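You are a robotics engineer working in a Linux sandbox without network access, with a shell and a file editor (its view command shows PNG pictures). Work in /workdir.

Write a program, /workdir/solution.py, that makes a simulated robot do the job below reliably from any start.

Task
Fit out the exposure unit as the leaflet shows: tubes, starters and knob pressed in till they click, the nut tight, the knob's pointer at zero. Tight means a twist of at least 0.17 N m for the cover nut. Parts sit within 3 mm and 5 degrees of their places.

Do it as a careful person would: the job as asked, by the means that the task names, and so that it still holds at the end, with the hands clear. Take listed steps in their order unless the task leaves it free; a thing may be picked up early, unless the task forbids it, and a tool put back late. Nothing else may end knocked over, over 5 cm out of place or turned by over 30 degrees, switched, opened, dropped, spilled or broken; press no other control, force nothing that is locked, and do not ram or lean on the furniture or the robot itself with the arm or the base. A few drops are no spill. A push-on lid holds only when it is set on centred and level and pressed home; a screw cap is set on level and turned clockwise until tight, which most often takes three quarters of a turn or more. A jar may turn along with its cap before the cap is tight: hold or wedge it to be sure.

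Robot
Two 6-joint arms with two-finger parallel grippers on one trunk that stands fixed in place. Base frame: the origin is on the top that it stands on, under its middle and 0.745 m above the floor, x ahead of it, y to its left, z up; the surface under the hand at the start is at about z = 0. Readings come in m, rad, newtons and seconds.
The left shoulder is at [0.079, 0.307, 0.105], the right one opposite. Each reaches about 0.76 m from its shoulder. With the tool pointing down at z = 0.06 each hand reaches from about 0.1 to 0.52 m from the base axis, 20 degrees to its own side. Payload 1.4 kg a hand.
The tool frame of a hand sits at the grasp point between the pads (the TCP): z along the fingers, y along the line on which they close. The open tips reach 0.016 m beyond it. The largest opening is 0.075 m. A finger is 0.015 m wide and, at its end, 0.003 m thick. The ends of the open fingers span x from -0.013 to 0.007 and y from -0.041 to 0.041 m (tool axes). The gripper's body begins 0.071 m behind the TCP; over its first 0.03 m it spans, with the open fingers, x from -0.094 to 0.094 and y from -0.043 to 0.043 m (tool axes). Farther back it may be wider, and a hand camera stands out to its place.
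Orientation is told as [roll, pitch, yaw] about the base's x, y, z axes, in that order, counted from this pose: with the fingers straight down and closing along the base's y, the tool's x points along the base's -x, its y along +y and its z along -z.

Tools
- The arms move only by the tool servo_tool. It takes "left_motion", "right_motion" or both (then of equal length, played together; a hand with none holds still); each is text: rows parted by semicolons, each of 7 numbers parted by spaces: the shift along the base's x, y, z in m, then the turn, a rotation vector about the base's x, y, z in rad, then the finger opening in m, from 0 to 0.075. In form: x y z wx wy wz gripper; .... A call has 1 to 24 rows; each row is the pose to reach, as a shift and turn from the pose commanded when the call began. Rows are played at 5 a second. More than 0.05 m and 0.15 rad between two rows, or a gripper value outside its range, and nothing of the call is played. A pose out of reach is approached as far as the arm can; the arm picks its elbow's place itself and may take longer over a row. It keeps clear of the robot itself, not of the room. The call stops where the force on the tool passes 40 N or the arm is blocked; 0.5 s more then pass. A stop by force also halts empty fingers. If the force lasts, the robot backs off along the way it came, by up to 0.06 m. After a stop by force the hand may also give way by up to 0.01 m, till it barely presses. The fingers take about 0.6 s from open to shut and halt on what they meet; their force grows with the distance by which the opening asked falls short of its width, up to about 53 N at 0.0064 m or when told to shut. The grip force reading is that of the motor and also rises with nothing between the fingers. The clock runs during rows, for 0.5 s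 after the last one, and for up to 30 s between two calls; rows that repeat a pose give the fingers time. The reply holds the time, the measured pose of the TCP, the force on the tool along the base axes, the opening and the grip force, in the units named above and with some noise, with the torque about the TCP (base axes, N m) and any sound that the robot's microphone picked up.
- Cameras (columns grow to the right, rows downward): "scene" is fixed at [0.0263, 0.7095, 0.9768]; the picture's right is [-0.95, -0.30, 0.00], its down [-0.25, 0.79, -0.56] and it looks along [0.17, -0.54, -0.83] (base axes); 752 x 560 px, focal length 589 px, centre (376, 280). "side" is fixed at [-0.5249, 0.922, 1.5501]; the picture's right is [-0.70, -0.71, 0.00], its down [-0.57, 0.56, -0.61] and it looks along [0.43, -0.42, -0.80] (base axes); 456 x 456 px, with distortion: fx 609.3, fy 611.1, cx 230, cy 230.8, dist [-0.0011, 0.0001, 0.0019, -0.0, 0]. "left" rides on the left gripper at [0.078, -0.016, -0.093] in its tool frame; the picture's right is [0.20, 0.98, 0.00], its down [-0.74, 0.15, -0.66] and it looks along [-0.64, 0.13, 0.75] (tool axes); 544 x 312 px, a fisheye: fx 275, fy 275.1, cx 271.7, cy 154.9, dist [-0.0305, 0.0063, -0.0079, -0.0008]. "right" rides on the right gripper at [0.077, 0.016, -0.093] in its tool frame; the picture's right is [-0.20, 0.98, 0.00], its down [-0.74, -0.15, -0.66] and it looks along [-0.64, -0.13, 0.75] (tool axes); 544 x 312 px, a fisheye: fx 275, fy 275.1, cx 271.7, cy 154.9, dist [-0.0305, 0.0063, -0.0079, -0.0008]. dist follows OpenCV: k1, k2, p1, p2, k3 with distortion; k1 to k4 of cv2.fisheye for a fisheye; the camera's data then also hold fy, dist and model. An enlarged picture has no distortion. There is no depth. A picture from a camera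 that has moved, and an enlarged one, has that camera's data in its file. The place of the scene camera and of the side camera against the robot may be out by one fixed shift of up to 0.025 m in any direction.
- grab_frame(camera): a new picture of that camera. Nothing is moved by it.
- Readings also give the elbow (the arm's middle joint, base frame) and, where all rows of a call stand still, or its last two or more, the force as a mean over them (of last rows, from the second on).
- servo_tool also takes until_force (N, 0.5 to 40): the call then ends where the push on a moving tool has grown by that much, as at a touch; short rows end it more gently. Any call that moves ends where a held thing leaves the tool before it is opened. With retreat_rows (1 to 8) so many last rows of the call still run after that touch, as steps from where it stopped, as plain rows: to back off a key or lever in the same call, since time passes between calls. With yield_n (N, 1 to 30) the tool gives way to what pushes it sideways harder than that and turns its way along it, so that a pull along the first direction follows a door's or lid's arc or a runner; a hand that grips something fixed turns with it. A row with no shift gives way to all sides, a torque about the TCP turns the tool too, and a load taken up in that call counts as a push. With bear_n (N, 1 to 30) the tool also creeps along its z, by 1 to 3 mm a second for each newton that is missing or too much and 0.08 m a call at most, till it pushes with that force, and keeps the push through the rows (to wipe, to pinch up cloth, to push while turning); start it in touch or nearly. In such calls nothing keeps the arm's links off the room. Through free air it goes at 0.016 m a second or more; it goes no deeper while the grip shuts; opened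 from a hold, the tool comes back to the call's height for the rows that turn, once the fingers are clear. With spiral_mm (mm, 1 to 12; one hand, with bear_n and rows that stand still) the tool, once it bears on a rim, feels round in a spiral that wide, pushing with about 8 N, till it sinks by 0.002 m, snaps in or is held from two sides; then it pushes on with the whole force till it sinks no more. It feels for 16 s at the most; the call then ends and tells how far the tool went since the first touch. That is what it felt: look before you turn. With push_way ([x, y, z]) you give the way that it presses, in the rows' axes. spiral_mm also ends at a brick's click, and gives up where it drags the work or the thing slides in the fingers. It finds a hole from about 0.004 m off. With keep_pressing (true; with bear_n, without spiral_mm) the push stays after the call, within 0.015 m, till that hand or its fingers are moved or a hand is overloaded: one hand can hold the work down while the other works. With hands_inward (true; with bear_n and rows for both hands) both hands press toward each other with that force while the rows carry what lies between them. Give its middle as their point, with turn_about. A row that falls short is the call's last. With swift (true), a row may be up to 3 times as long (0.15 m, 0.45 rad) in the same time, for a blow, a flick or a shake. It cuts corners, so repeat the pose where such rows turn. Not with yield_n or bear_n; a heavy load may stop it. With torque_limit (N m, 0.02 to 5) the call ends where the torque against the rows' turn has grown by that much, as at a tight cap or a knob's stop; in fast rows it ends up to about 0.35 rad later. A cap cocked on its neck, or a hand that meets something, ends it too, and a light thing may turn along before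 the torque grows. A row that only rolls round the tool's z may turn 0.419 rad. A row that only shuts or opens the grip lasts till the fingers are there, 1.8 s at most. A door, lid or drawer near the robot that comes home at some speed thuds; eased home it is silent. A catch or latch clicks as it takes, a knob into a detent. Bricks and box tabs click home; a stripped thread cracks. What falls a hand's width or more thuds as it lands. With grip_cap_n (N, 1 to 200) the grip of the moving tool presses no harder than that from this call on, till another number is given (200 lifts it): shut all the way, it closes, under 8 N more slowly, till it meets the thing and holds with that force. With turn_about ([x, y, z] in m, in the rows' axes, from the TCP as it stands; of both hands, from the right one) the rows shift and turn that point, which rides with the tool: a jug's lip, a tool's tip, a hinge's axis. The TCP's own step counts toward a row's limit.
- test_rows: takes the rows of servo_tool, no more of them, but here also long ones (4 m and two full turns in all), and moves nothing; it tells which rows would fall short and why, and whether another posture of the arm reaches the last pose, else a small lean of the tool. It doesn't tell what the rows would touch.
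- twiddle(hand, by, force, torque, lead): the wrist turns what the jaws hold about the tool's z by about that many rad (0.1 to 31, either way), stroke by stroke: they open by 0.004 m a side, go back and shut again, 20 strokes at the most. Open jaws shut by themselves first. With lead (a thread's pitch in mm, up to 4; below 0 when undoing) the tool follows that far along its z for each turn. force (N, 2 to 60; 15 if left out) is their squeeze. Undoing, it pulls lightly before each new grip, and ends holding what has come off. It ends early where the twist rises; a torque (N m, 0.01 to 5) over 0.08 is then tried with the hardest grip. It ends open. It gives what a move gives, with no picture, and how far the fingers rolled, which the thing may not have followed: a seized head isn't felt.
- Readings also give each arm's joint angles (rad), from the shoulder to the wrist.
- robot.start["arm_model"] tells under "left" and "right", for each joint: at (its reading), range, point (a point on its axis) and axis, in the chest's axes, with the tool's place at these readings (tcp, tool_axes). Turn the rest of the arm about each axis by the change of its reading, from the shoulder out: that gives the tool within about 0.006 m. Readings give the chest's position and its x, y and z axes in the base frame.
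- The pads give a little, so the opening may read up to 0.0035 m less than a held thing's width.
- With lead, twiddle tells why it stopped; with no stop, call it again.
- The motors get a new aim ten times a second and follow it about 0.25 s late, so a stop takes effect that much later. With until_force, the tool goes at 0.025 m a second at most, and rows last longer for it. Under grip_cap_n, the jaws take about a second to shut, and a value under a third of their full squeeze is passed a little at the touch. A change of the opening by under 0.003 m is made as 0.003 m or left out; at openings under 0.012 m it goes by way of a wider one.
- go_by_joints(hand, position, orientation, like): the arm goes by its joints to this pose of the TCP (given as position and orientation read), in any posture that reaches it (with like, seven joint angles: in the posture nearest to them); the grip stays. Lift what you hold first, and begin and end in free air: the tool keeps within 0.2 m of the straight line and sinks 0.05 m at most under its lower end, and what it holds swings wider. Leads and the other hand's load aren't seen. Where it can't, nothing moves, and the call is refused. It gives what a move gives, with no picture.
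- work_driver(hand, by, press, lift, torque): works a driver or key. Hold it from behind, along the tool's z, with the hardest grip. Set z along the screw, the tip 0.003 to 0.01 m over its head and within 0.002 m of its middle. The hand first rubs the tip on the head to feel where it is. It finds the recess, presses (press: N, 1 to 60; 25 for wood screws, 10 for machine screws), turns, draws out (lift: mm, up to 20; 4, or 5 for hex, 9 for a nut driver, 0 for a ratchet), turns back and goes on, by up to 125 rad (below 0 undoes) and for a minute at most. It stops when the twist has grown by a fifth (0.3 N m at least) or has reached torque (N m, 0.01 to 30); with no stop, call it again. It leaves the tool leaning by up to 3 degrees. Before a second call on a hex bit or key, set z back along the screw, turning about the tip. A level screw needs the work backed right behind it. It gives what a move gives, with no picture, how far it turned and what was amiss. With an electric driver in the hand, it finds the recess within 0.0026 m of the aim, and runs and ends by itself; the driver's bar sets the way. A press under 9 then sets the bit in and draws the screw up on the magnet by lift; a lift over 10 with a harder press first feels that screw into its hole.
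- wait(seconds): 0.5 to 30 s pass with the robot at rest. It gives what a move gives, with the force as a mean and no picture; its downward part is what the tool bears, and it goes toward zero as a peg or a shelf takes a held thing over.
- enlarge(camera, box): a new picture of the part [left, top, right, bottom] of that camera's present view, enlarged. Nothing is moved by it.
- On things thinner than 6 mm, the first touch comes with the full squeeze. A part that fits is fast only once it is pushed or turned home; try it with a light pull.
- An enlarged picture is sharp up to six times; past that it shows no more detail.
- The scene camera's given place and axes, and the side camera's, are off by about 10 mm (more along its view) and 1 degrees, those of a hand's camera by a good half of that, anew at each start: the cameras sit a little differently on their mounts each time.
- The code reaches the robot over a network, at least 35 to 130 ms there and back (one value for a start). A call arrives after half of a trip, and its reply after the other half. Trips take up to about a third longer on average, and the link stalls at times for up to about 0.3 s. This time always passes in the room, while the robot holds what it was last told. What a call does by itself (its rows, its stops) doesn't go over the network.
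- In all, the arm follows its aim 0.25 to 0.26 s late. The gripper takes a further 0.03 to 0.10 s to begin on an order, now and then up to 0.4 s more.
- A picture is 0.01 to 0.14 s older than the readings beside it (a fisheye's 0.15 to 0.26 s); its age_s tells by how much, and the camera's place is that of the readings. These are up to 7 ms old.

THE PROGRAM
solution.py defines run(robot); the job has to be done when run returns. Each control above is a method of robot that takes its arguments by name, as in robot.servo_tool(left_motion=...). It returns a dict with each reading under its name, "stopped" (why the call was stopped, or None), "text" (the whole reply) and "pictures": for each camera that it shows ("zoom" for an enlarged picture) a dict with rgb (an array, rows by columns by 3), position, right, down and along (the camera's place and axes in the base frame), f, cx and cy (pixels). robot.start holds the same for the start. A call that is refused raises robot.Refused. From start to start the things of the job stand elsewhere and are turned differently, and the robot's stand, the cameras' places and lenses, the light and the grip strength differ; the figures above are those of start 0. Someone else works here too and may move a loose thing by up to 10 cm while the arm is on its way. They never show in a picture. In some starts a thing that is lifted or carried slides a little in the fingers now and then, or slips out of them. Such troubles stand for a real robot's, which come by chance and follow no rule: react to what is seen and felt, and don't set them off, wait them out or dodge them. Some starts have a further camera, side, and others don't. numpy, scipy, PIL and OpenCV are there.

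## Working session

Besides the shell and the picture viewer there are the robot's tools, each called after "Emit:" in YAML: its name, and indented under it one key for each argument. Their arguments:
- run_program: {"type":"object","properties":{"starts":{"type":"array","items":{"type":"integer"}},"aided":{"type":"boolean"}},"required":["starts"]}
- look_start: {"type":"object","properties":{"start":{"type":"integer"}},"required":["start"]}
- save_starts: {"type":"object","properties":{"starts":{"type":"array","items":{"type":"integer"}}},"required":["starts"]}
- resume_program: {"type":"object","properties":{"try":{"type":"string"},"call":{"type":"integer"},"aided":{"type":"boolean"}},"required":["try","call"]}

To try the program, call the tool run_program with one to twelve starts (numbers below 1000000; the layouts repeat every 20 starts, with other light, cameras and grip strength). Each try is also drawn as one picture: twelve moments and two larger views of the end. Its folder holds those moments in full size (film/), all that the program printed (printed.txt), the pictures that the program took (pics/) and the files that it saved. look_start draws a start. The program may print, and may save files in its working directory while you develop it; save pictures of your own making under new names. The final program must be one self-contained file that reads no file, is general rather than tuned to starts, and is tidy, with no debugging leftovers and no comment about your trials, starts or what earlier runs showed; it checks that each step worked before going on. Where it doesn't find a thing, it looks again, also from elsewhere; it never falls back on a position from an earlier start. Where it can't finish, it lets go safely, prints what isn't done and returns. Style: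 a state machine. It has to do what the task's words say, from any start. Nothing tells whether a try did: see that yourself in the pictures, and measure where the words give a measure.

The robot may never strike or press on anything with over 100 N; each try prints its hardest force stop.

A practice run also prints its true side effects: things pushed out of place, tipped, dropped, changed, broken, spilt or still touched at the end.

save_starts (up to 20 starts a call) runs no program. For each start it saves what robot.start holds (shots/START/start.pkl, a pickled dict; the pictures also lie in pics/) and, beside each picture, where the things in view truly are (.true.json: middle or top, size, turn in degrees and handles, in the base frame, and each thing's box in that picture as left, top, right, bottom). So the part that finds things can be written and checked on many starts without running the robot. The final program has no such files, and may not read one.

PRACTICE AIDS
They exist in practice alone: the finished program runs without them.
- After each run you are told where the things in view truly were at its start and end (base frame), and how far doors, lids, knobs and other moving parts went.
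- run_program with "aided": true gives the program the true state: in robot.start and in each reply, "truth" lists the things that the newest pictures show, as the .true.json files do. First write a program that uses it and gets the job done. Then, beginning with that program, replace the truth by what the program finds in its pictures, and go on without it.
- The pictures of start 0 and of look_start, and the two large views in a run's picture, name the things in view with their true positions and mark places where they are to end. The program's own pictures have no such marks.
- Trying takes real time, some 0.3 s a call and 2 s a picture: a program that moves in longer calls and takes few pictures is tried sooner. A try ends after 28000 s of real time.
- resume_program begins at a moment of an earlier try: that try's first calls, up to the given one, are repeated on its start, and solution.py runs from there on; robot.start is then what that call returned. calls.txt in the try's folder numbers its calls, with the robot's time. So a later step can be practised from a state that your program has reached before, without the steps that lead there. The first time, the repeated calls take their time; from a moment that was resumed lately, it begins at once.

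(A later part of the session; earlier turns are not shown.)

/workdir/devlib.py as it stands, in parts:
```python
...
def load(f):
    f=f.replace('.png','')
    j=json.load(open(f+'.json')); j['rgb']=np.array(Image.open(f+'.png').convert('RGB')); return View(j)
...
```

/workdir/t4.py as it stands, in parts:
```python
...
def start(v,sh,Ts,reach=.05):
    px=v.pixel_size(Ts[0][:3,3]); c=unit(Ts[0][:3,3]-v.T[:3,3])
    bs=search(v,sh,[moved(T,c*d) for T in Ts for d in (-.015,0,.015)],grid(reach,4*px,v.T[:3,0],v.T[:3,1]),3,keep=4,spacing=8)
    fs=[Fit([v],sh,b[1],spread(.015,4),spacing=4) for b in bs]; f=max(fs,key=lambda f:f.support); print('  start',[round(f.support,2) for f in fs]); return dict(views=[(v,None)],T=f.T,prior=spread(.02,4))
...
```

```bash
cd /workdir && cat src/h_job.py src/devtail.py
```

```text
# ---------------------------------------------------------------- the job

SWEEP = [(-0.13, -0.27), (-0.11, -0.47), (0.12, -0.41), (0.05, -0.23), (-0.11, 0.33), (0.13, 0.38), (-0.18, 0.0)]
WIDER = [(x, y) for y in np.arange(-0.55, 0.56, 0.22) for x in (-0.25, -0.04, 0.15)]


class Job(Hands):
    """The state machine. Each state is a method that gives the next one."""

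    def __init__(self, robot):
        super().__init__(robot)
        self.part = self.move = self.arm = self.lost = None
        self.setbacks, self.rounds, self.ready = [], 0, False

    def run(self, state):
        while state:
            try:
                state = state()
            except (Trouble, self.robot.Refused) as trouble:
                print(f"Setback: {trouble}.")
                self.setbacks.append(self.next_kind())
                state = self.recover if self.setbacks.count(self.next_kind()) < 14 else None
        undone = [f"{kind.name} ({len(self.free_seats(kind))})" for kind in KINDS if self.free_seats(kind)]
        print("Not fitted: " + ", ".join(undone) if undone else "The exposure unit is fitted out.")

    def next_kind(self):
        return next((kind for kind in KINDS if self.free_seats(kind)), None)

    def free_seats(self, kind):
        return [seat for seat in kind.seats if not any(part.seat is seat for part in self.parts)]

    def set_up(self):
        """Finds the unit, and from it how the arms and their cameras truly stand."""
        for arm in self.arms:
            arm.go(arm.parked)
            self.see_fingers(arm)
        for y in (0.15, -0.1, 0.4):
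            for arm in self.arms:
                arm.base = pose((-0.35, -y, TABLE))
            arm = self.look_at((0, 0, 0.03), 0.27)
            fit = arm and find_unit(arm.photo(), UNIT)
            if fit:
                for each in self.arms:
                    each.base = inv(pose(fit.T[:3, 3] * (1, 1, 0), yaw=yaw_of(fit.T))) @ each.base
                self.calibrate(arm)
                self.calibrate(self.other(arm))
                self.ready = True
                return self.survey
        raise Trouble("the unit was not found")

    def survey(self):
        """Looks for the missing parts: where one was lost or where parts are laid out, then at what caught the eye,
        then all over the table."""
        lost, visited = self.lost, []
        wanted = [self.next_kind()] if self.rounds else KINDS
        agenda = [(0, None, place) for place in ([lost.T[:2, 3]] if lost else SWEEP)] + [(2, None, place) for place in WIDER]
        while agenda and any(kind in wanted for kind in self.missing()):
            fellows = [lost] if lost else [part for part in self.parts if part.kind in self.missing()]
            anchor = np.mean([part.T[:2, 3] for part in fellows or self.parts[:1]] or [(0, 0)], axis=0)
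            agenda.sort(key=lambda entry: entry[0] + (entry[0] == 2) * norm(entry[2] - anchor))
            _, kind, place = agenda.pop(0)
            again = sum(norm(np.subtract(place, earlier)) < 0.04 for earlier in visited)
            if kind and (again > 1 or kind not in self.missing() or self.known(kind, place)):
                continue
            visited.append(place)
            arm = self.look_at((*place, 0.01), 0.25 if kind and kind.mark else 0.3, roll=CHANCE.uniform(-1.5, 1.5) if again or self.setbacks else None)
            if arm:
                levels = (0, 0.025, 0.05) if lost and norm(place) < 0.25 else (0,)
                agenda += [(1, *lead) for lead in self.scan(arm, levels, sure=0.6 if kind and again else 0.78)]
        return self.choose

    def choose(self):
        """Takes up the next step of the leaflet, with the part of its kind that is easiest to fit."""
        kind, plans, self.part = self.next_kind(), [], None
        self.rounds += 1
        if kind is None or self.rounds > 70:
            return self.finish
        loose = [part for part in self.parts if part.kind is kind and part.seat is None]
        inside = [part for part in loose if np.all(np.abs(part.T[:2, 3]) < UNIT.hi[:2])]
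        for part in sorted(inside or loose, key=lambda part: -part.T[2, 2]):
            seats = [seat for seat in self.free_seats(kind) if kind.lies_in(part.T, seat)] or self.free_seats(kind)
            terrains = [self.terrain(arm, part) for arm in self.arms]
            move = Move(self.arms, terrains, kind, kind.tidy(part.T), seats, min(self.setbacks.count(kind), 2))
            plans.append((move.cost, move, part))
            if move.cost < 4:
                break
        if not plans:
            raise Trouble(f"no {kind.name} was found")
        cost, self.move, self.part = min(plans, key=lambda plan: plan[0])
        self.arm = self.move.arm
        if kind is NUT and NUT.lies_in(self.part.T, NUT.seats[0]):
            return self.tighten
        if not np.isfinite(cost):
            raise Trouble(f"no way was found to grip the {kind.name}")
        return self.fetch

    def fetch(self):
        part, move = self.part, self.move
        self.grasp(part, move, trusting=bool(self.lost) and norm(part.T[:3, 3] - self.lost.T[:3, 3]) < 0.008)
        if move.seat is not None and part.kind.clicks and part.kind.lies_in(part.T, move.seat):
            return self.press
        self.heard.clear()
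        self.arm.bear()
        self.arm.slide(raised(self.arm.tool, 0.04))
        self.check_hold(self.arm, move)
        return self.shift if move.seat is None else self.seat

    def shift(self):
        """Puts the part where it can be gripped better."""
        self.put_down(self.arm, self.move.end)
        return self.choose

    def seat(self):
        kind = self.part.kind
        for attempt in range(2 if kind is TUBE else 4):
            height = self.insert(self.move, 3 * attempt)
            if height < kind.home:
                return self.press if kind.clicks else self.release
            self.arm.relax()
            self.arm.slide(raised(self.arm.tool, kind.lift - height), 0.04)
        raise Trouble(f"the {kind.name} does not go in")

    def press(self):
        self.press_home(self.arm)
        if not self.clicked():
            raise Trouble(f"the {self.part.kind.name} did not click")
        return self.release

    def release(self):
        kind = self.part.kind
        self.let_go(self.arm)
        if kind.clicks and not self.clicked():
            return self.choose
        return {NUT: self.tighten, KNOB: self.dial}.get(kind, self.check)

    def tighten(self):
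        """Screws the nut down stroke by stroke until it is tight."""
        self.arm, tools = self.turning_arc(self.part, NUT.seats[0])
        self.come_round(self.arm, self.part, tools[0])
        for _ in range(10 * 72 // (len(tools) - 1)):
            if self.run_down(self.arm, tools) and self.pull_tight(self.arm, tools):
                self.let_go(self.arm)
                return self.check
        raise Trouble("the nut does not get tight")

    def dial(self):
        """Turns the knob until its pointer is at zero."""
        arm, knob, seat = self.arm, self.part, KNOB.seats[0]
        for _ in range(8):
            angle = self.see_pointer(arm, knob)
            if abs(angle) < 2 * DEG:
                return self.check
            arm, tools = self.turning_arc(knob, seat)
            self.arm, tool, turn = arm, tools[len(tools) // 2], np.clip(-1.1 * angle, -0.04 * len(tools), 0.04 * len(tools))
            self.come_round(arm, knob, tool)
            self.pinch(arm, KNOB, KNOB.widths[0], LIGHT)
            about = pose(seat[:3, 3])
            turns = [about @ pose(yaw=a) @ inv(about) @ arm.tool for a in np.linspace(0, turn, 2 + int(abs(turn) / 0.08))[1:]]
            arm.follow(arm.links_for(np.array(turns)), free=False)
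            self.let_go(arm)
            knob.T = knob.T @ pose(yaw=turn)
        raise Trouble("the knob's pointer does not come to zero")

    def check(self):
        """Makes sure by eye that the part sits in its seat, if need be from other sides."""
        part, kind = self.part, self.part.kind
        seat = NUT.seats[0] if kind is NUT else self.move.seat
        for attempt in range(3):
            if attempt:
                self.look_at(seat[:3, 3], 0.2 + kind.radius / 2, [self.arm], roll=1.5 - attempt)
            part.T, part.cov = kind.nearest(seat, part.T), spread(0.003, 3)
            if self.see_unit(self.arm, self.arm.photo()) and self.see_part(self.arm, part):
                off = gap(part.T, kind.nearest(seat, part.T))
                if norm(off[:2]) < 0.003 and abs(off[2]) < 0.004 and norm(off[3:6 - (kind is KNOB)]) < 4 * DEG:
                    part.T, part.seat, self.lost = kind.nearest(seat, part.T), seat, None
                    return self.choose
        raise Trouble(f"the {kind.name} does not sit in its place")

    def recover(self):
        """Frees the hands, and looks anew for the part that gave trouble."""
        arm = self.arm
        if arm and arm.held and arm.width > 0.002 and not self.clicked():
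            self.put_away(arm, self.move.start)
        elif arm and arm.opening < WIDE:
            self.let_go(arm)
        if self.setbacks.count(self.next_kind()) > 9:
            return self.finish
        if self.part in self.parts and self.part.seat is None:
            self.parts.remove(self.part)
            self.lost = self.part
        return self.take_bearings if self.ready else self.set_up

    def take_bearings(self):
        """Makes sure where the unit stands; if it has been moved, the world frame goes with it."""
        arm = self.look_at((0, 0, 0.03), 0.27, roll=CHANCE.uniform(-1, 1))
        if arm and not self.see_unit(arm, arm.photo()):
            fit = find_unit(arm.photo(), SHELL)
            if not fit:
                raise Trouble("the unit was not found")
            back = inv(pose(fit.T[:3, 3] * (1, 1, 0), yaw=yaw_of(fit.T)))
            self.board = back @ self.board
            for part in self.parts:
                part.T = back @ part.T if part.seat is None else part.T
            for each in self.arms:
                each.base = back @ each.base
                each.allow_for_drift(0.003)
            self.see_unit(arm, arm.photo())
        return self.survey

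    def finish(self):
        for arm in self.arms:
            self.travel(arm, arm.parked)


def run(robot):
    job = Job(robot)
    job.run(job.set_up)


# ======================= dev only
import pickle, time, traceback
from PIL import Image
np.set_printoptions(precision=4, suppress=True, linewidth=200)
LOG = open('log.txt', 'w'); STATE = dict(n=0, k=0, truth=None, t=0)
def log(*a): print('[%d]' % STATE['n'], *a, file=LOG, flush=True)
def mm(v): return '(' + ' '.join('%.1f' % (x * 1000) for x in np.ravel(v)) + ')'
def e6(v): return mm(v[:3]) + '(' + ' '.join('%.1f' % (x / DEG) for x in v[3:]) + ')'
NAMES = {'reflector': REFLECTOR, 'ultraviolet tube': TUBE, 'lamp starter': STARTER, 'timer cover': COVER, 'cover nut': NUT, 'timer knob': KNOB, 'framed pane': PANE}
class Spy:
    def __init__(s, robot): s.robot = robot; s.start = robot.start; s.Refused = robot.Refused
    def __getattr__(s, name):
        def f(**kw):
            STATE['n'] += 1
            try: r = getattr(s.robot, name)(**kw)
            except s.robot.Refused as e: log('REFUSED', name, e); raise
            if r.get('truth'): STATE['truth'] = r['truth']
            STATE['t'] = r.get('t', STATE['t'])
            extra = [l for l in r['text'].split('\n') if l.strip() and not l.startswith(('t:', 'left_', 'right_', 'chest', 'left joints', 'right joints', 'stops so far'))]
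            if name not in ('enlarge', 'grab_frame') and (extra or r['stopped']): log('  TEXT', name, {k: v for k, v in kw.items() if 'motion' not in k}, r['stopped'], extra)
            return r
        return f
def overlay(view, bodies, others=()):
    im = view.rgb.copy()
    for sh, T, col in bodies:
        o = Outline(view, sh, T, others, 4)
        for u, v in view.project(apply(T, o.P)): cv2.circle(im, (int(round(u)), int(round(v))), 0, col, -1)
    return im
_locate = locate
def locate(view, shape, T, cov, others=(), **kw):
    t0 = time.process_time(); fit = _locate(view, shape, T, cov, others, **kw)
    name = 'unit' if shape is UNIT else next((k.name.replace(' ', '') for k in KINDS if k.shape is shape), 'hand')
    STATE['k'] += 1; tag = 'f%04d_%03d_%s' % (STATE['n'], STATE['k'], name)
    log('  fit', tag, 'sup %.2f n %d' % (fit.support, fit.points), 'moved', e6(gap(fit.T, T)), 'pri', mm(np.sqrt(np.diag(cov))[:3]), 'post', mm(np.sqrt(np.diag(fit.cov))[:3]))
    Image.fromarray(overlay(view, [(shape, fit.T, (255, 0, 255))], others)).save(tag + '.jpg', quality=88)
    return fit
_marks = put_right
def put_right(view, kind, T, others):
    T2 = _marks(view, kind, T, others)
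    if not np.allclose(T, T2): log('  MARKS', kind.name, e6(gap(T2, T)))
    return T2
_home = Arm.home_in
def home_in(self, T, point, tol, **kw):
    n0 = STATE['n']; e0 = lever(point - T[:3, 3]) @ gap(T, self.tool); w = _home(self, T, point, tol, **kw)
    log('  home', self.name, e6(e0), '->', e6(lever(point - T[:3, 3]) @ gap(T, self.tool)), 'in', STATE['n'] - n0); return w
Arm.home_in = home_in
_slide = Arm.slide
def slide(self, T, *a, **kw):
    d = gap(T, self.tool)
    try: return _slide(self, T, *a, **kw)
    finally: log('  slide', self.name, e6(d), 'left', e6(gap(T, self.tool)), 'F', self.force)
Arm.slide = slide
_fingers = Arm.set_fingers
def set_fingers(self, *a, **kw):
    T = self.tool; r = _fingers(self, *a, **kw); log('  fingers', self.name, a, 'width %.4f' % self.width, r[self.name + '_grip_force'], 'moved', e6(gap(self.tool, T))); return r
Arm.set_fingers = set_fingers
TRACE = []
_call = Arm.call
def call(self, control, **kw):
    e = dict(n=STATE['n'] + 1, name=self.name, control=control, kw=kw, aim0=self.aim.copy(), brace0=self.brace.copy(), q0=self.q.copy(), load=self.load.copy(), held=self.held and self.held.kind.name)
    r = _call(self, control, **kw); e.update(q=self.q.copy(), force=self.force, stopped=r['stopped'], text=r['text']); TRACE.append(e); return r
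Arm.call = call
def true_parts(things, U):
    out = []
    for t in things:
        k = NAMES.get(t['name'])
        if not k: continue
        c = np.array(t['centre']) - U; y = np.radians(t['yaw'])
        if k is TUBE: R = rot(EZ * y) @ LYING
        elif k in (STARTER, NUT) and t['tilt'] > 45: R = rot(EZ * (y - np.pi / 2)) @ LYING
        else: R = rot(EZ * (y + np.pi / 2))
        out.append(Part(k, pose(c, R), spread((0.003, 0.003, 0.0007), (1, 1, 4))))
    return out
def nearest_truth(part, T, U):
    c = [t for t in STATE['truth'] or [] if NAMES.get(t['name']) is part.kind]
    if not c: return 'no truth'
    t = min(c, key=lambda t: norm(np.array(t['centre']) - U - T[:3, 3]))
    return 'truth-est %s yaw %s tilt %s' % (mm(np.array(t['centre']) - U - T[:3, 3]), t['yaw'], t['tilt'])

def traced(cls, name, after=None):
    f = getattr(cls, name)
    def g(self, *a, **kw):
        r = f(self, *a, **kw)
        after(self, r, *a, **kw); return r
    setattr(cls, name, g)
def truth_all(): return STATE['truth'] or []
def tru(self, part, T=None):
    if 'U' not in STATE: return ''
    u = [t for t in truth_all() if t['name'] == 'exposure unit']
    if u: STATE['U'] = np.array(u[0]['centre']) * (1, 1, 0) + (0, 0, 0.009)
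    return nearest_truth(part, part.T if T is None else T, STATE['U']) + (' uyaw %s' % u[0]['yaw'] if u and u[0]['yaw'] != -90 else '')
def held_off(a):
    j = STATE['job']
    if not (a.held and j.move and j.move.seat is not None): return ''
    return e6(j.offset(a, raised(j.move.end, -a.held.kind.drop)))
traced(Arm, 'grope', lambda a, r, *_: log('  GROPE', held_off(a), 'F', a.force))
traced(Arm, 'push', lambda a, r, f: log('  PUSH', f, held_off(a), 'F', a.force))
traced(Hands, 'check_hold', lambda j, r, a, *_: log('  HOLD', held_off(a), 'grip', e6(gap(inv(j.move.grip @ a.grip), pose())), tru(j, a.held, a.tool @ a.grip)))
traced(Bench, 'note', lambda j, r, a, v, k, fit: r and log(' NOTE', k.name, mm(j.parts[-1].T[:3, 3]), 'up %.2f' % j.parts[-1].T[2, 2], 'sup %.2f shown %.2f' % (fit.support, fit.shown), tru(j, j.parts[-1])))
traced(Bench, 'scan', lambda j, r, *a, **k: r and log('  LEADS', [(k.name, mm(p)) for k, p in r]))
traced(Bench, 'look_at', lambda j, r, t, *a, **k: log(' LOOK', mm(t), r and r.name))
traced(Hands, 'run_down', lambda j, r, a, t: log('  STROKE', r, len(t), [x for x in TWISTS[-4:]]))
traced(Hands, 'pull_tight', lambda j, r, a, t: log('  PULL', r, TWISTS[-12:]))
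traced(Bench, 'see_pointer', lambda j, r, a, k: log('  POINTER %.1f' % (r / DEG), tru(j, k)))
TWISTS = []
traced(Arm, 'follow', lambda a, r, *_, **k: TWISTS.append(a.twist))
def state_log(name):
    f = getattr(Job, name)
    def g(self):
        STATE['job'] = self; m = self.move
        log('STATE', name, 't %.0f cpu %.0f' % (STATE['t'], time.process_time()), *([self.part.kind.name, m.arm.name, 'cost %.1f' % m.cost, mm(m.start[:3, 3]), '->', mm(m.end[:3, 3]), 'grip', mm(m.grip[:3, 3]), 'z', (m.end @ m.grip)[:3, 2]] if name == 'fetch' else []))
        if name in ('choose', 'tighten', 'seat', 'check', 'dial', 'finish'): save_ck(self, name)
        try: r = f(self)
        except Exception as e:
            log('TROUBLE', repr(e))
            if not isinstance(e, (Trouble, self.robot.Refused)): log(traceback.format_exc())
            raise
        finally:
            if name == 'check': log(' RESULT', self.part.kind.name, tru(self, self.part))
        return r
    setattr(Job, name, g)
for _n in ('set_up', 'survey', 'choose', 'fetch', 'shift', 'seat', 'press', 'tighten', 'dial', 'release', 'check', 'recover', 'take_bearings', 'finish'): state_log(_n)
SHARED = {('kind', i): k for i, k in enumerate(KINDS)}
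SHARED.update({('seat', i, j): x for i, k in enumerate(KINDS) for j, x in enumerate(k.seats)})
IDS = {id(v): k for k, v in SHARED.items()}
def save_ck(job, name):
    class P(pickle.Pickler):
        def persistent_id(s, o):
            if isinstance(o, Spy): return ('robot',)
            if isinstance(o, type) and o.__name__ in ('Arm', 'Part', 'Move', 'View', 'Linkage', 'Job'): return ('cls', o.__name__)
            return IDS.get(id(o))
    for a in job.arms: a.lens.rgb = a.lens.channels = a.lens.open = None
    with open('ck_%04d_%s.pkl' % (STATE['n'], name), 'wb') as f: P(f).dump((job, name, {k: STATE[k] for k in ('n', 'k', 'U', 't') if k in STATE}))
def load_ck(path, robot):
    class U(pickle.Unpickler):
        def persistent_load(s, k): return robot if k == ('robot',) else globals()[k[1]] if k[0] == 'cls' else SHARED[k]
    return U(open(path, 'rb')).load()
RESUME = None
def run(robot):
    import resource, glob
    spy = Spy(robot)
    if RESUME:
        t = robot.start['t']; job = None
        for path in RESUME:
            j, name, st = load_ck(path, spy)
            if job is None or abs(st['t'] - t) < abs(STATE['t'] - t): job, first = j, name; STATE.update(st)
        log('RESUMED', first, STATE['t'], t); job.run(getattr(job, first))
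    else:
        th = robot.start.get('truth')
        if th: STATE['U'] = np.array([t for t in th if t['name'] == 'exposure unit'][0]['centre']) * (1, 1, 0) + (0, 0, 0.009)
        job = Job(spy); job.run(job.set_up)
    pickle.dump(TRACE, open('trace.pkl', 'wb'))
    print('calls', STATE['n'], 't %.0f cpu %.0f mem %d' % (STATE['t'], time.process_time(), resource.getrusage(0).ru_maxrss / 1000))
```

```bash
cd /workdir && cat /tmp/tp4.py; ls; ls runs 2>/dev/null | tail; grep -rh "out of reach" */*/log.txt */*/*/log.txt 2>/dev/null | cut -c1-420 | head -8; cat tr.py; cat ed.py; cat rp.py
```

```text
import pickle,numpy as np
P=pickle.load(open('/tmp/prof.pkl','rb')); print(len(P))
def est(p,off,lines,minl,thr,pen,dark,mode):
    tag,z,shown,blown,rgb=p; z=z-off; shown,blown,rgb=shown[lines],blown[lines],rgb[lines]
    r,g,b=np.moveaxis(np.log(rgb+8),-1,0); red,blue=r-g,b-g
    V=(blue>0.1)&(red>0.14-blue)&(red>-0.08)
    ok=shown&~blown&(rgb[...,1]>dark)
    shifts=np.arange(-60,61)*0.001; inside=np.abs(z-shifts[:,None])<0.098
    if mode==0:
        violet=(ok&V).any(0); plain=(ok.sum(0)>=minl)&~violet
    else:
        violet=(ok&V).sum(0)>(ok&~V).sum(0); plain=(ok.sum(0)>=minl)&~(ok&V).any(0)
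    m=np.abs(z)<0.17
    wrong=(np.where(inside,plain,violet)*m).sum(1)+pen*np.abs(shifts)
    return (shifts[wrong.argmin()] if wrong.min()<wrong[60]-thr else 0)+off
for args in [(slice(0,7),2,4,100,0,0),(slice(0,7),1,3,100,45,0),(slice(0,7),1,2.5,50,45,0),(slice(1,6),1,2.5,50,45,0),(slice(0,7),1,2.5,50,45,1),(slice(0,7),2,2.5,50,45,1),(slice(0,7),1,1.5,30,45,1)]:
    s=str(args[1:])+' '
    for who in ('note','see_part'):
        Q=[p for p in P if who in p[0]]; s+=' | '+who
        for off in (0,0.006,0.008,0.015,0.03):
            e=np.array([est(p,sg*off,*args) for p in Q for sg in (1,-1)]); s+=' %d/%d'%((np.abs(e)>0.0045).sum(),len(e))
    print(s,[(p[0],round(est(p,0,*args)*1000)) for p in P if abs(est(p,0,*args))>0.0035])
M.pkl
build.sh
calib_unit.py
calib_unit2.py
calib_views.pkl
ck.py
devlib.py
dv.py
ed.py
err1.py
err2.py
err3.py
exp1.py
exp2.py
exp3.py
exp4.py
exp5.py
expA.py
expB.py
expC.py
expD.py
expE.py
expF.py
expG.py
expcommon.py
gs.py
mont.py
pics
rp.py
runs
shots
solution.py
src
stairs.pkl
start0
t1.py
t10.py
t11.py
t12.py
t15.py
t2.py
t3.py
t4.py
t5.py
t6.py
t7.py
t8.py
t9.py
ta.py
tg.py
tk.py
tp.py
tr.py
tubes.py
015_start48
015_start49
015_start50
015_start51
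015_start53
015_start54
015_start56
015_start57
015_start58
017_start0
[15]   TEXT servo_tool {} None ['left hand out of reach, approached as far as the arm can: row 24 (row 24: joint 4 at its end (1 is at the shoulder); short by 0.007 m and 0.07 rad)', "left joints allow a turn about the tool's z of: [0.524, -0.698]"]
[224]   TEXT servo_tool {} None ['left hand out of reach, approached as far as the arm can: row 22 (row 22: joint 4 at its end (1 is at the shoulder); short by 0.008 m and 0.035 rad)', "left joints allow a turn about the tool's z of: [0.698, -0.698]", 'stops so far: 3']
[232]   TEXT servo_tool {} None ['left hand out of reach, approached as far as the arm can: row 4 (row 4: joint 4 at its end (1 is at the shoulder); short by 0.005 m and 0.035 rad)', "left joints allow a turn about the tool's z of: [0.524, -0.698]", 'stops so far: 3']
[290]   TEXT servo_tool {} None ['left hand out of reach, approached as far as the arm can: row 4 (row 4: joint 4 at its end (1 is at the shoulder); short by 0.005 m and 0.052 rad)', "left joints allow a turn about the tool's z of: [0.524, -0.698]", 'stops so far: 3']
[257]   TEXT servo_tool {} None ["right hand out of reach, approached as far as the arm can: row 1 (row 1: the arm can't take that pose from this posture; short by 0.0 m and 0.052 rad)"]
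[377]   TEXT servo_tool {} None ["right hand out of reach, approached as far as the arm can: row 1 (row 1: the arm can't take that pose from this posture; short by 0.0 m and 0.052 rad)"]
[376]   TEXT servo_tool {} None ['right hand out of reach, approached as far as the arm can: row 19 (row 19: the arm would meet the other arm; short by 0.01 m and 0.017 rad)', 'the left forearm leant on something, up to 6 N']
[347]   TEXT servo_tool {} None ['left hand out of reach, approached as far as the arm can: row 3 (row 3: joint 4 at its end (1 is at the shoulder); short by 0.005 m and 0.035 rad)']
exec(open('/workdir/tp.py').read().split("if __name__")[0])
SKIP=[STARTER,TUBE] if os.environ.get('BIG') else []
for n in map(int,sys.argv[1:]):
    U,parts=truth_parts(json.load(open(f'/workdir/shots/{n}/pics/000_scene.true.json'))['things'])
    b=Job(Fake(n)); b.parts=[Part(k,T,KNOWN) for k,T in parts]
    def put(a,links): a.q=links-a.bias(links); a.q=links-a.bias(a.q); a.aim=a.q.copy()
    for a in b.arms: a.base=pose(-U); put(a,a.parked)
    line='%2d'%n
    for kind in KINDS:
        if kind in SKIP:
            for part,s in zip([p for p in b.parts if p.kind is kind],kind.seats): part.T=s; part.seat=s
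            continue
        line+=' | '+kind.name[:3]
        for part in [p for p in b.parts if p.kind is kind]:
            line+=' '
            for step in range(4):
                try:
                    m=Move(b.arms,[b.terrain(a,part) for a in b.arms],kind,kind.tidy(part.T),[s for s in kind.seats if not any(p.seat is s for p in b.parts)])
                    a=m.arm; put(b.other(a),b.other(a).parked); line+=a.name[0].upper()
                    g=a.links_for(raised(m.start@m.grip,0.05)); w=route(a,b.terrain(a),g)
                    put(a,a.links_for(raised(m.start@m.grip,0.04))); a.held=part; a.grip=inv(m.grip); a.width=m.width
                    g=a.links_for(raised(m.end,kind.lift-kind.drop if m.seat is not None else .03)@m.grip); w=route(a,b.terrain(a,part),g)
                    hi=max(a.tool_at(np.linspace(p,q,9))[:,2,3].max() for p,q in zip([a.links]+w,w))
                    line+='%d/%d/%.0f'%(hi*100,len(w),1000*min(b.terrain(a,part).clearance(apply_all(a.tool_at(np.linspace(p,q,20)),apply(a.grip,kind.cloud))).min() for p,q in zip([a.links]+w,w))); put(a,g); a.held=None
                except Trouble as e: line+='!!'+str(e)[-14:]; a.held=None; part.T=kind.seats[0]; break
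                part.T=m.end
                if m.seat is not None: part.seat=m.seat; part.T=raised(m.end,-kind.drop); break
                if kind.round and m.end[2,2]>0.9: part.T=kind.resting(np.eye(3),*m.end[:2,3],0 if (m.end[0,3]>-0.195 and abs(m.end[1,3])<0.47) else TABLE)
    print(line,flush=True)
def sub(f,a,b):
    f='/workdir/src/'+f; s=open(f).read(); assert s.count(a)==1,(f,s.count(a),a); open(f,'w').write(s.replace(a,b))
def between(f,a,b,new):
    f='/workdir/src/'+f; s=open(f).read(); i=s.index(a); j=s.index(b,i) if b else len(s); open(f,'w').write(s[:i]+new+s[j:])
# replay a recorded run with the program that made it; HOOK file is exec'd in its namespace first
import sys, os, pickle, glob, json, re, ast
import numpy as np
from PIL import Image
class End(BaseException): pass
class Replay:
    class Refused(Exception): pass
    def __init__(s, run, last=10**9):
        s.run = run; s.start = pickle.load(open('/workdir/shots/%d/start.pkl' % int(run.split('start')[-1]), 'rb'))
        s.trace = {e['n']: e for e in pickle.load(open(run + '/trace.pkl', 'rb'))}
        s.files = sorted([f for f in glob.glob(run + '/pics/*.png') if not os.path.basename(f).startswith('000')], key=lambda f: int(os.path.basename(f).split('_')[0]))
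        s.n = s.k = 0; s.last = last; s.warned = False
        s.calls = [l.split()[3] for l in open(run + '/calls.txt') if l[0].isdigit()]
    def step(s, name):
        s.n += 1
        if s.n > s.last or s.n > len(s.calls): raise End
        if s.calls[s.n - 1] != name: print('DIVERGED', s.n, name); raise End
    def servo_tool(s, **kw):
        s.step('servo_tool'); e = s.trace[s.n]; r = dict(text=e['text'], stopped=e['stopped'])
        if kw != e['kw'] and not s.warned: print('differs from', s.n); s.warned = True
        for l in e['text'].split('\n'):
            k, _, v = l.partition(': ')
            try: r[k] = ast.literal_eval(v)
            except Exception: pass
        return r
    def pic(s, name):
        s.step(name); f = s.files[s.k]; s.k += 1
        d = json.load(open(f[:-4] + '.json')); d['rgb'] = np.array(Image.open(f).convert('RGB'))
        return dict(text='', stopped=None, pictures={f[:-4].split('_')[-1]: d})
    def grab_frame(s, **kw): return s.pic('grab_frame')
    def enlarge(s, **kw): return s.pic('enlarge')
if __name__ == '__main__':
    run = os.path.abspath(sys.argv[1]); hook = open(sys.argv[2]).read(); last = int(sys.argv[3]) if len(sys.argv) > 3 else 10**9
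    out = '/tmp/rp/' + os.path.basename(run); os.makedirs(out, exist_ok=True); os.chdir(out)
    ns = dict(__name__='__main__', RUN=run); exec(open(run + '/solution.py').read(), ns); exec(hook, ns)
    try: ns['run'](Replay(run, last))
    except End: pass
```

```bash
cd /workdir && grep -n -B3 -A3 "out of reach" runs/01[35]*/log.txt | cut -c1-330 | head -90; python3 -c "
import pickle
s=pickle.load(open('shots/0/start.pkl','rb')); print(s['arm_model']['left']['range'], s['arm_model']['right']['range'])"; cat tp.py | head -40
```

```text
runs/013_start19/log.txt-257-[369]  LOOK (150.0 330.0 10.0) left
runs/013_start19/log.txt-258-[371]  LOOK (-40.0 110.0 10.0) left
runs/013_start19/log.txt-259-[373]  LOOK (-40.0 550.0 10.0) left
runs/013_start19/log.txt:260:[376]   TEXT servo_tool {} None ['right hand out of reach, approached as far as the arm can: row 19 (row 19: the arm would meet the other arm; short by 0.01 m and 0.017 rad)', 'the left forearm leant on something, up to 6 N']
runs/013_start19/log.txt-261-[376]  LOOK (-250.0 110.0 10.0) right
runs/013_start19/log.txt-262-[378]   TEXT servo_tool {} None ['the left forearm leant on something, up to 5 N']
runs/013_start19/log.txt-263-[379]  LOOK (-250.0 550.0 10.0) left
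--
runs/015_start51/log.txt-503-[532] TROUBLE Trouble('something holds the left hand back')
runs/015_start51/log.txt-504-[532] STATE recover t 1201 cpu 181
runs/015_start51/log.txt-505-[534]   fingers left (np.float64(0.033),) width 0.0328 0.0 moved (-0.0 0.0 0.1)(0.0 0.0 0.0)
runs/015_start51/log.txt:506:[535]   TEXT servo_tool {} None ['left hand out of reach, approached as far as the arm can: row 1 (row 1: the arm would meet the other arm; short by 0.005 m and 0.017 rad)']
runs/015_start51/log.txt-507-[535] STATE take_bearings t 1204 cpu 181
runs/015_start51/log.txt:508:[536]   TEXT servo_tool {} None ['left hand out of reach, approached as far as the arm can: row 1 (row 1: the arm would meet the other arm; short by 0.019 m and 0.052 rad)']
runs/015_start51/log.txt-509-[537]   fingers left (0.075,) width 0.0749 0.0 moved (0.1 -0.0 0.1)(-0.0 0.0 0.0)
runs/015_start51/log.txt-510-[537]  LOOK (0.0 0.0 30.0) left
runs/015_start51/log.txt-511-[538]   fit f0538_141_unit sup 0.00 n 0 moved (0.0 0.0 0.0)(0.0 0.0 0.0) pri (2.0 1.0 1.3) post (2.0 1.0 1.3)
--
runs/015_start51/log.txt-527-[554]   fingers left (np.float64(0.033),) width 0.0328 0.0 moved (0.0 0.7 -1.4)(0.5 0.2 -0.0)
runs/015_start51/log.txt-528-[555]   slide left (0.9 -0.9 -29.7)(-1.2 0.7 0.1) left (-1.8 1.0 -7.4)(0.8 0.4 -0.2) F [ 1.7 -4.7  1.7]
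runs/015_start51/log.txt-529-[556]   fit f0556_144_starter sup 0.11 n 172 moved (11.2 -3.3 1.3)(-0.0 -0.3 0.1) pri (4.2 4.1 1.3) post (0.8 0.5 0.6)
runs/015_start51/log.txt:530:[557]   TEXT servo_tool {} None ['left hand out of reach, approached as far as the arm can: row 3 (row 3: the arm would meet the other arm; short by 0.039 m and 0.07 rad)']
runs/015_start51/log.txt-531-[557]   slide left (-1.8 1.0 -27.4)(0.8 0.4 -0.2) left (-1.5 -3.0 -17.7)(0.3 -0.0 -0.4) F [ 2.9 -4.1  1. ]
runs/015_start51/log.txt-532-[557] TROUBLE Trouble('something holds the left hand back')
runs/015_start51/log.txt-533-[557] STATE recover t 1243 cpu 185
--
runs/015_start51/log.txt-584-[612] TROUBLE Trouble('something holds the left hand back')
runs/015_start51/log.txt-585-[612] STATE recover t 1394 cpu 219
runs/015_start51/log.txt-586-[614]   fingers left (np.float64(0.033),) width 0.0328 0.0 moved (0.1 -0.1 0.2)(0.0 0.0 0.0)
runs/015_start51/log.txt:587:[615]   TEXT servo_tool {} None ['left hand out of reach, approached as far as the arm can: row 4 (row 4: joint 4 at its end (1 is at the shoulder); short by 0.013 m and 0.017 rad)']
runs/015_start51/log.txt-588-[615] STATE finish t 1398 cpu 219
[[-2.58309, 3.01942], [-1.53589, 2.05949], [0.0, 0.0], [0.03491, 3.05433], [-1.53589, 1.53589], [0.03491, 3.10669], [-2.05949, 2.05949]] [[-2.58309, 3.01942], [-1.53589, 2.05949], [0.0, 0.0], [0.03491, 3.05433], [-1.53589, 1.53589], [0.03491, 3.10669], [-2.05949, 2.05949]]
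exec(open('/workdir/devlib.py').read())
class Fake:
    def __init__(s,n): s.start=pickle.load(open(f'/workdir/shots/{n}/start.pkl','rb'))
NAMES={'reflector':REFLECTOR,'ultraviolet tube':TUBE,'lamp starter':STARTER,'timer cover':COVER,'cover nut':NUT,'timer knob':KNOB,'framed pane':PANE}
def truth_parts(things):
    U=np.array([t for t in things if t['name']=='exposure unit'][0]['centre'])*(1,1,0)+(0,0,0.009)
    out=[]
    for t in things:
        k=NAMES.get(t['name'])
        if not k: continue
        c=np.array(t['centre'])-U; y=np.radians(t['yaw'])
        if k is TUBE: R=rot(EZ*y)@LYING
        elif k in (STARTER,NUT) and t['tilt']>45: R=rot(EZ*(y-np.pi/2))@LYING
        else: R=rot(EZ*(y+np.pi/2))
        out.append([k,pose(c,R)])
    return U,out
if __name__=='__main__':
  for n in map(int,sys.argv[1:]):
    U,parts=truth_parts(json.load(open(f'/workdir/shots/{n}/pics/000_scene.true.json'))['things'])
    rb=Fake(n); arms=[Arm(rb,'left'),Arm(rb,'right')]
    for a in arms: a.base=pose(-U)
    print('start',n,U)
    for kind in KINDS:
        seats=list(kind.seats)
        for part in [p for p in parts if p[0] is kind]:
            for step in range(4):
                t0=time.time()
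                bodies=[(UNIT,pose()),(BOARD,pose()),(LEAFLET,pose()),(WALLS,pose()),(TUBE_REST,pose()),(STAND,pose(-U))]+[(p[0].shape,p[1]) for p in parts if p is not part]
                ter=Terrain([apply(T,P) for sh,T in bodies for P in sh.pieces])
                try: m=Move(arms,[ter,ter],kind,kind.tidy(part[1]),seats)
                except Trouble as e: print('   !!',e,part[1][:3,3]); break
                tl=lambda T: np.degrees(np.arccos(np.clip(-(T@m.grip)[2,2],-1,1)))
                print('  %-11s %-5s cost %.1f from %s tilt %.0f to %s tilt %.0f lean %.0f grip %s w %.3f %s %.1fs'%(kind.name,m.arm.name,m.cost,np.round(m.start[:3,3]*1000),tl(m.start),np.round(m.end[:3,3]*1000),tl(m.end),np.degrees(np.arccos(np.clip(m.end[2,2],-1,1))),np.round(m.grip[:3,3]*1000),m.width,'SEAT' if m.seat is not None else '',time.time()-t0))
                part[1]=m.end
                if m.seat is not None:
                    seats=[s for s in seats if s is not m.seat]; break
                if kind.round and m.end[2,2]>0.9: part[1]=kind.resting(np.eye(3),*m.end[:2,3],0 if (m.end[0,3]>-0.195 and abs(m.end[1,3])<0.47) else TABLE)
```

```bash
cd /workdir && grep -l "out of reach" runs/*/log.txt; grep -n -B2 -A2 "joint 4 at\|can't take" runs/01[0-4]*/log.txt | cut -c1-300 | head -60; cat expG.py | head -60
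```

```text
runs/008_start9/log.txt
runs/011_start1/log.txt
runs/013_start19/log.txt
runs/014_start31/log.txt
runs/014_start37/log.txt
runs/015_start51/log.txt
runs/011_start1/log.txt-231-[255]     turn 18 twist 0.06 lag [-0.011 -0.012  0.031  0.002  0.022  0.017] F [1.7 3.5 4.7] off (-3.2 1.5 3.5) w 0.0224
runs/011_start1/log.txt-232-[256]     turn 24 twist 0.07 lag [-0.012 -0.011  0.04   0.003  0.025  0.019] F [1.8 3.6 3.9] off (-3.4 1.9 3.1) w 0.0224
runs/011_start1/log.txt:233:[257]   TEXT servo_tool {} None ["right hand out of reach, approached as far as the arm can: row 1 (row 1: the arm can't take that pose from this posture; short by 0.0 m and 0.052 rad)"]
runs/011_start1/log.txt-234-[257]   fingers right (0.034, 14) width 0.0343 0.0 moved (0.2 1.0 -0.2)(0.2 -0.1 0.0)
runs/011_start1/log.txt-235-[258] NUT [(0.078, -44.0, 0), (0.042, -90.0, 0)]
--
runs/011_start1/log.txt-328-[375]     turn 18 twist 0.06 lag [-0.012 -0.029  0.045 -0.013  0.019  0.014] F [1.8 2.1 0.7] off (-4.4 1.0 -0.3) w 0.0231
runs/011_start1/log.txt-329-[376]     turn 24 twist 0.06 lag [-0.012 -0.03   0.053 -0.002  0.03   0.014] F [3.1 5.5 2.2] off (-5.0 1.5 -0.3) w 0.0231
runs/011_start1/log.txt:330:[377]   TEXT servo_tool {} None ["right hand out of reach, approached as far as the arm can: row 1 (row 1: the arm can't take that pose from this posture; short by 0.0 m and 0.052 rad)"]
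runs/011_start1/log.txt-331-[377]   fingers right (0.034, 14) width 0.0339 0.1 moved (0.6 1.8 -0.5)(0.4 -0.1 0.1)
runs/011_start1/log.txt-332-[378] NUT [(0.073, 68.0, 0), (0.042, -90.0, 0)]
--
runs/014_start31/log.txt-301-[345]   fit f0345_108_nut sup 0.23 n 89 moved (-0.8 0.2 -1.8)(0.0 -0.1 0.0) pri (0.9 0.6 1.0) post (0.3 0.2 0.5)
runs/014_start31/log.txt-302-[345]   HOLD (-12.4 -0.1 5.9)(-0.8 0.4 0.0) grip (0.9 0.0 2.5)(-2.3 10.3 -0.2) truth-est (4.4 0.1 0.1) yaw 82.0 tilt 0 uyaw -94.0
runs/014_start31/log.txt:303:[347]   TEXT servo_tool {} None ['left hand out of reach, approached as far as the arm can: row 3 (row 3: joint 4 at its end (1 is at the shoulder); short by 0.005 m and 0.035 rad)']
runs/014_start31/log.txt:304:[348]   TEXT servo_tool {} None ['left hand out of reach, approached as far as the arm can: row 2 (row 2: joint 4 at its end (1 is at the shoulder); short by 0.009 m and 0.035 rad)']
runs/014_start31/log.txt:305:[349]   TEXT servo_tool {} None ['left hand out of reach, approached as far as the arm can: row 2 (row 2: joint 4 at its end (1 is at the shoulder); short by 0.009 m and 0.052 rad)']
runs/014_start31/log.txt-306-[349]   home left (14.6 -1.0 10.6)(6.7 10.1 -1.3) -> (-19.3 6.0 7.9)(1.3 3.9 -0.7) in 4
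runs/014_start31/log.txt:307:[350]   TEXT servo_tool {} None ['left hand out of reach, approached as far as the arm can: row 3 (row 3: joint 4 at its end (1 is at the shoulder); short by 0.01 m and 0.035 rad)']
runs/014_start31/log.txt-308-[350]   GROPE (23.5 -5.1 8.2)(4.0 6.3 -0.0) F [ 6.6 -9.1 -9.6]
runs/014_start31/log.txt:309:[351]   TEXT servo_tool {} None ['left hand out of reach, approached as far as the arm can: row 8 (row 8: joint 4 at its end (1 is at the shoulder); short by 0.003 m and 0.017 rad)']
runs/014_start31/log.txt-310-[351]   GROPE (22.9 -5.2 8.3)(3.1 4.3 0.0) F [ 9.8 -9.2 -9.7]
runs/014_start31/log.txt-311-[352]   GROPE (28.5 -8.1 5.3)(-4.5 -11.8 0.0) F [-6.8  2.7  9.3]
def run(robot):
    job = Job(robot); out = []
    for arm in job.arms: arm.go(arm.parked)
    rng = np.random.default_rng(0)
    for arm in job.arms:
        start = arm.linkage.forward(arm.aim + arm.brace); n = 0
        while n < 330:
            zone = n % 3
            p = rng.uniform(*[((0.02, -0.2, 0.01), (0.16, 0.2, 0.16)), ((0.15, 0.2, 0.01), (0.4, 0.42, 0.16)), ((0.08, -0.42, 0.01), (0.22, -0.1, 0.12))][zone]) * (1, -arm.side, 1)
            tilt = rng.uniform(0, 50) * DEG; a = rng.uniform(0, 2 * np.pi)
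            T = pose(p, rot(tilt * np.array([np.cos(a), np.sin(a), 0])) @ rot(EZ * rng.uniform(-np.pi, np.pi)) @ DOWN)
            q = arm.linkage.inverse(T)
            if not arm.linkage.room(q) > 0.05: continue
            mid = arm.linkage.inverse(pose((0.33, 0.0 if zone < 2 else 0.3 * arm.side, p[2] + 0.03), T[:3, :3]))
            if not arm.linkage.room(mid) > 0.05: continue
            path = np.vstack([np.linspace(arm.aim, mid, 5)[1:], np.linspace(mid, q, 21)[1:]])
            rows = [(*gap(X, start), 0.075) for X in arm.linkage.forward(path)]
            text = "; ".join(" ".join(f"{value:.5f}" for value in row) for row in rows)
            try: r = robot.test_rows(**{arm.name + "_motion": text})['text']
            except robot.Refused as e: r = 'REFUSED ' + str(e)
            out.append((arm.name, path, r, job.other(arm).q.copy())); n += 1
            if n < 4: print(r[:700])
    pickle.dump(out, open('rows.pkl', 'wb'))
```

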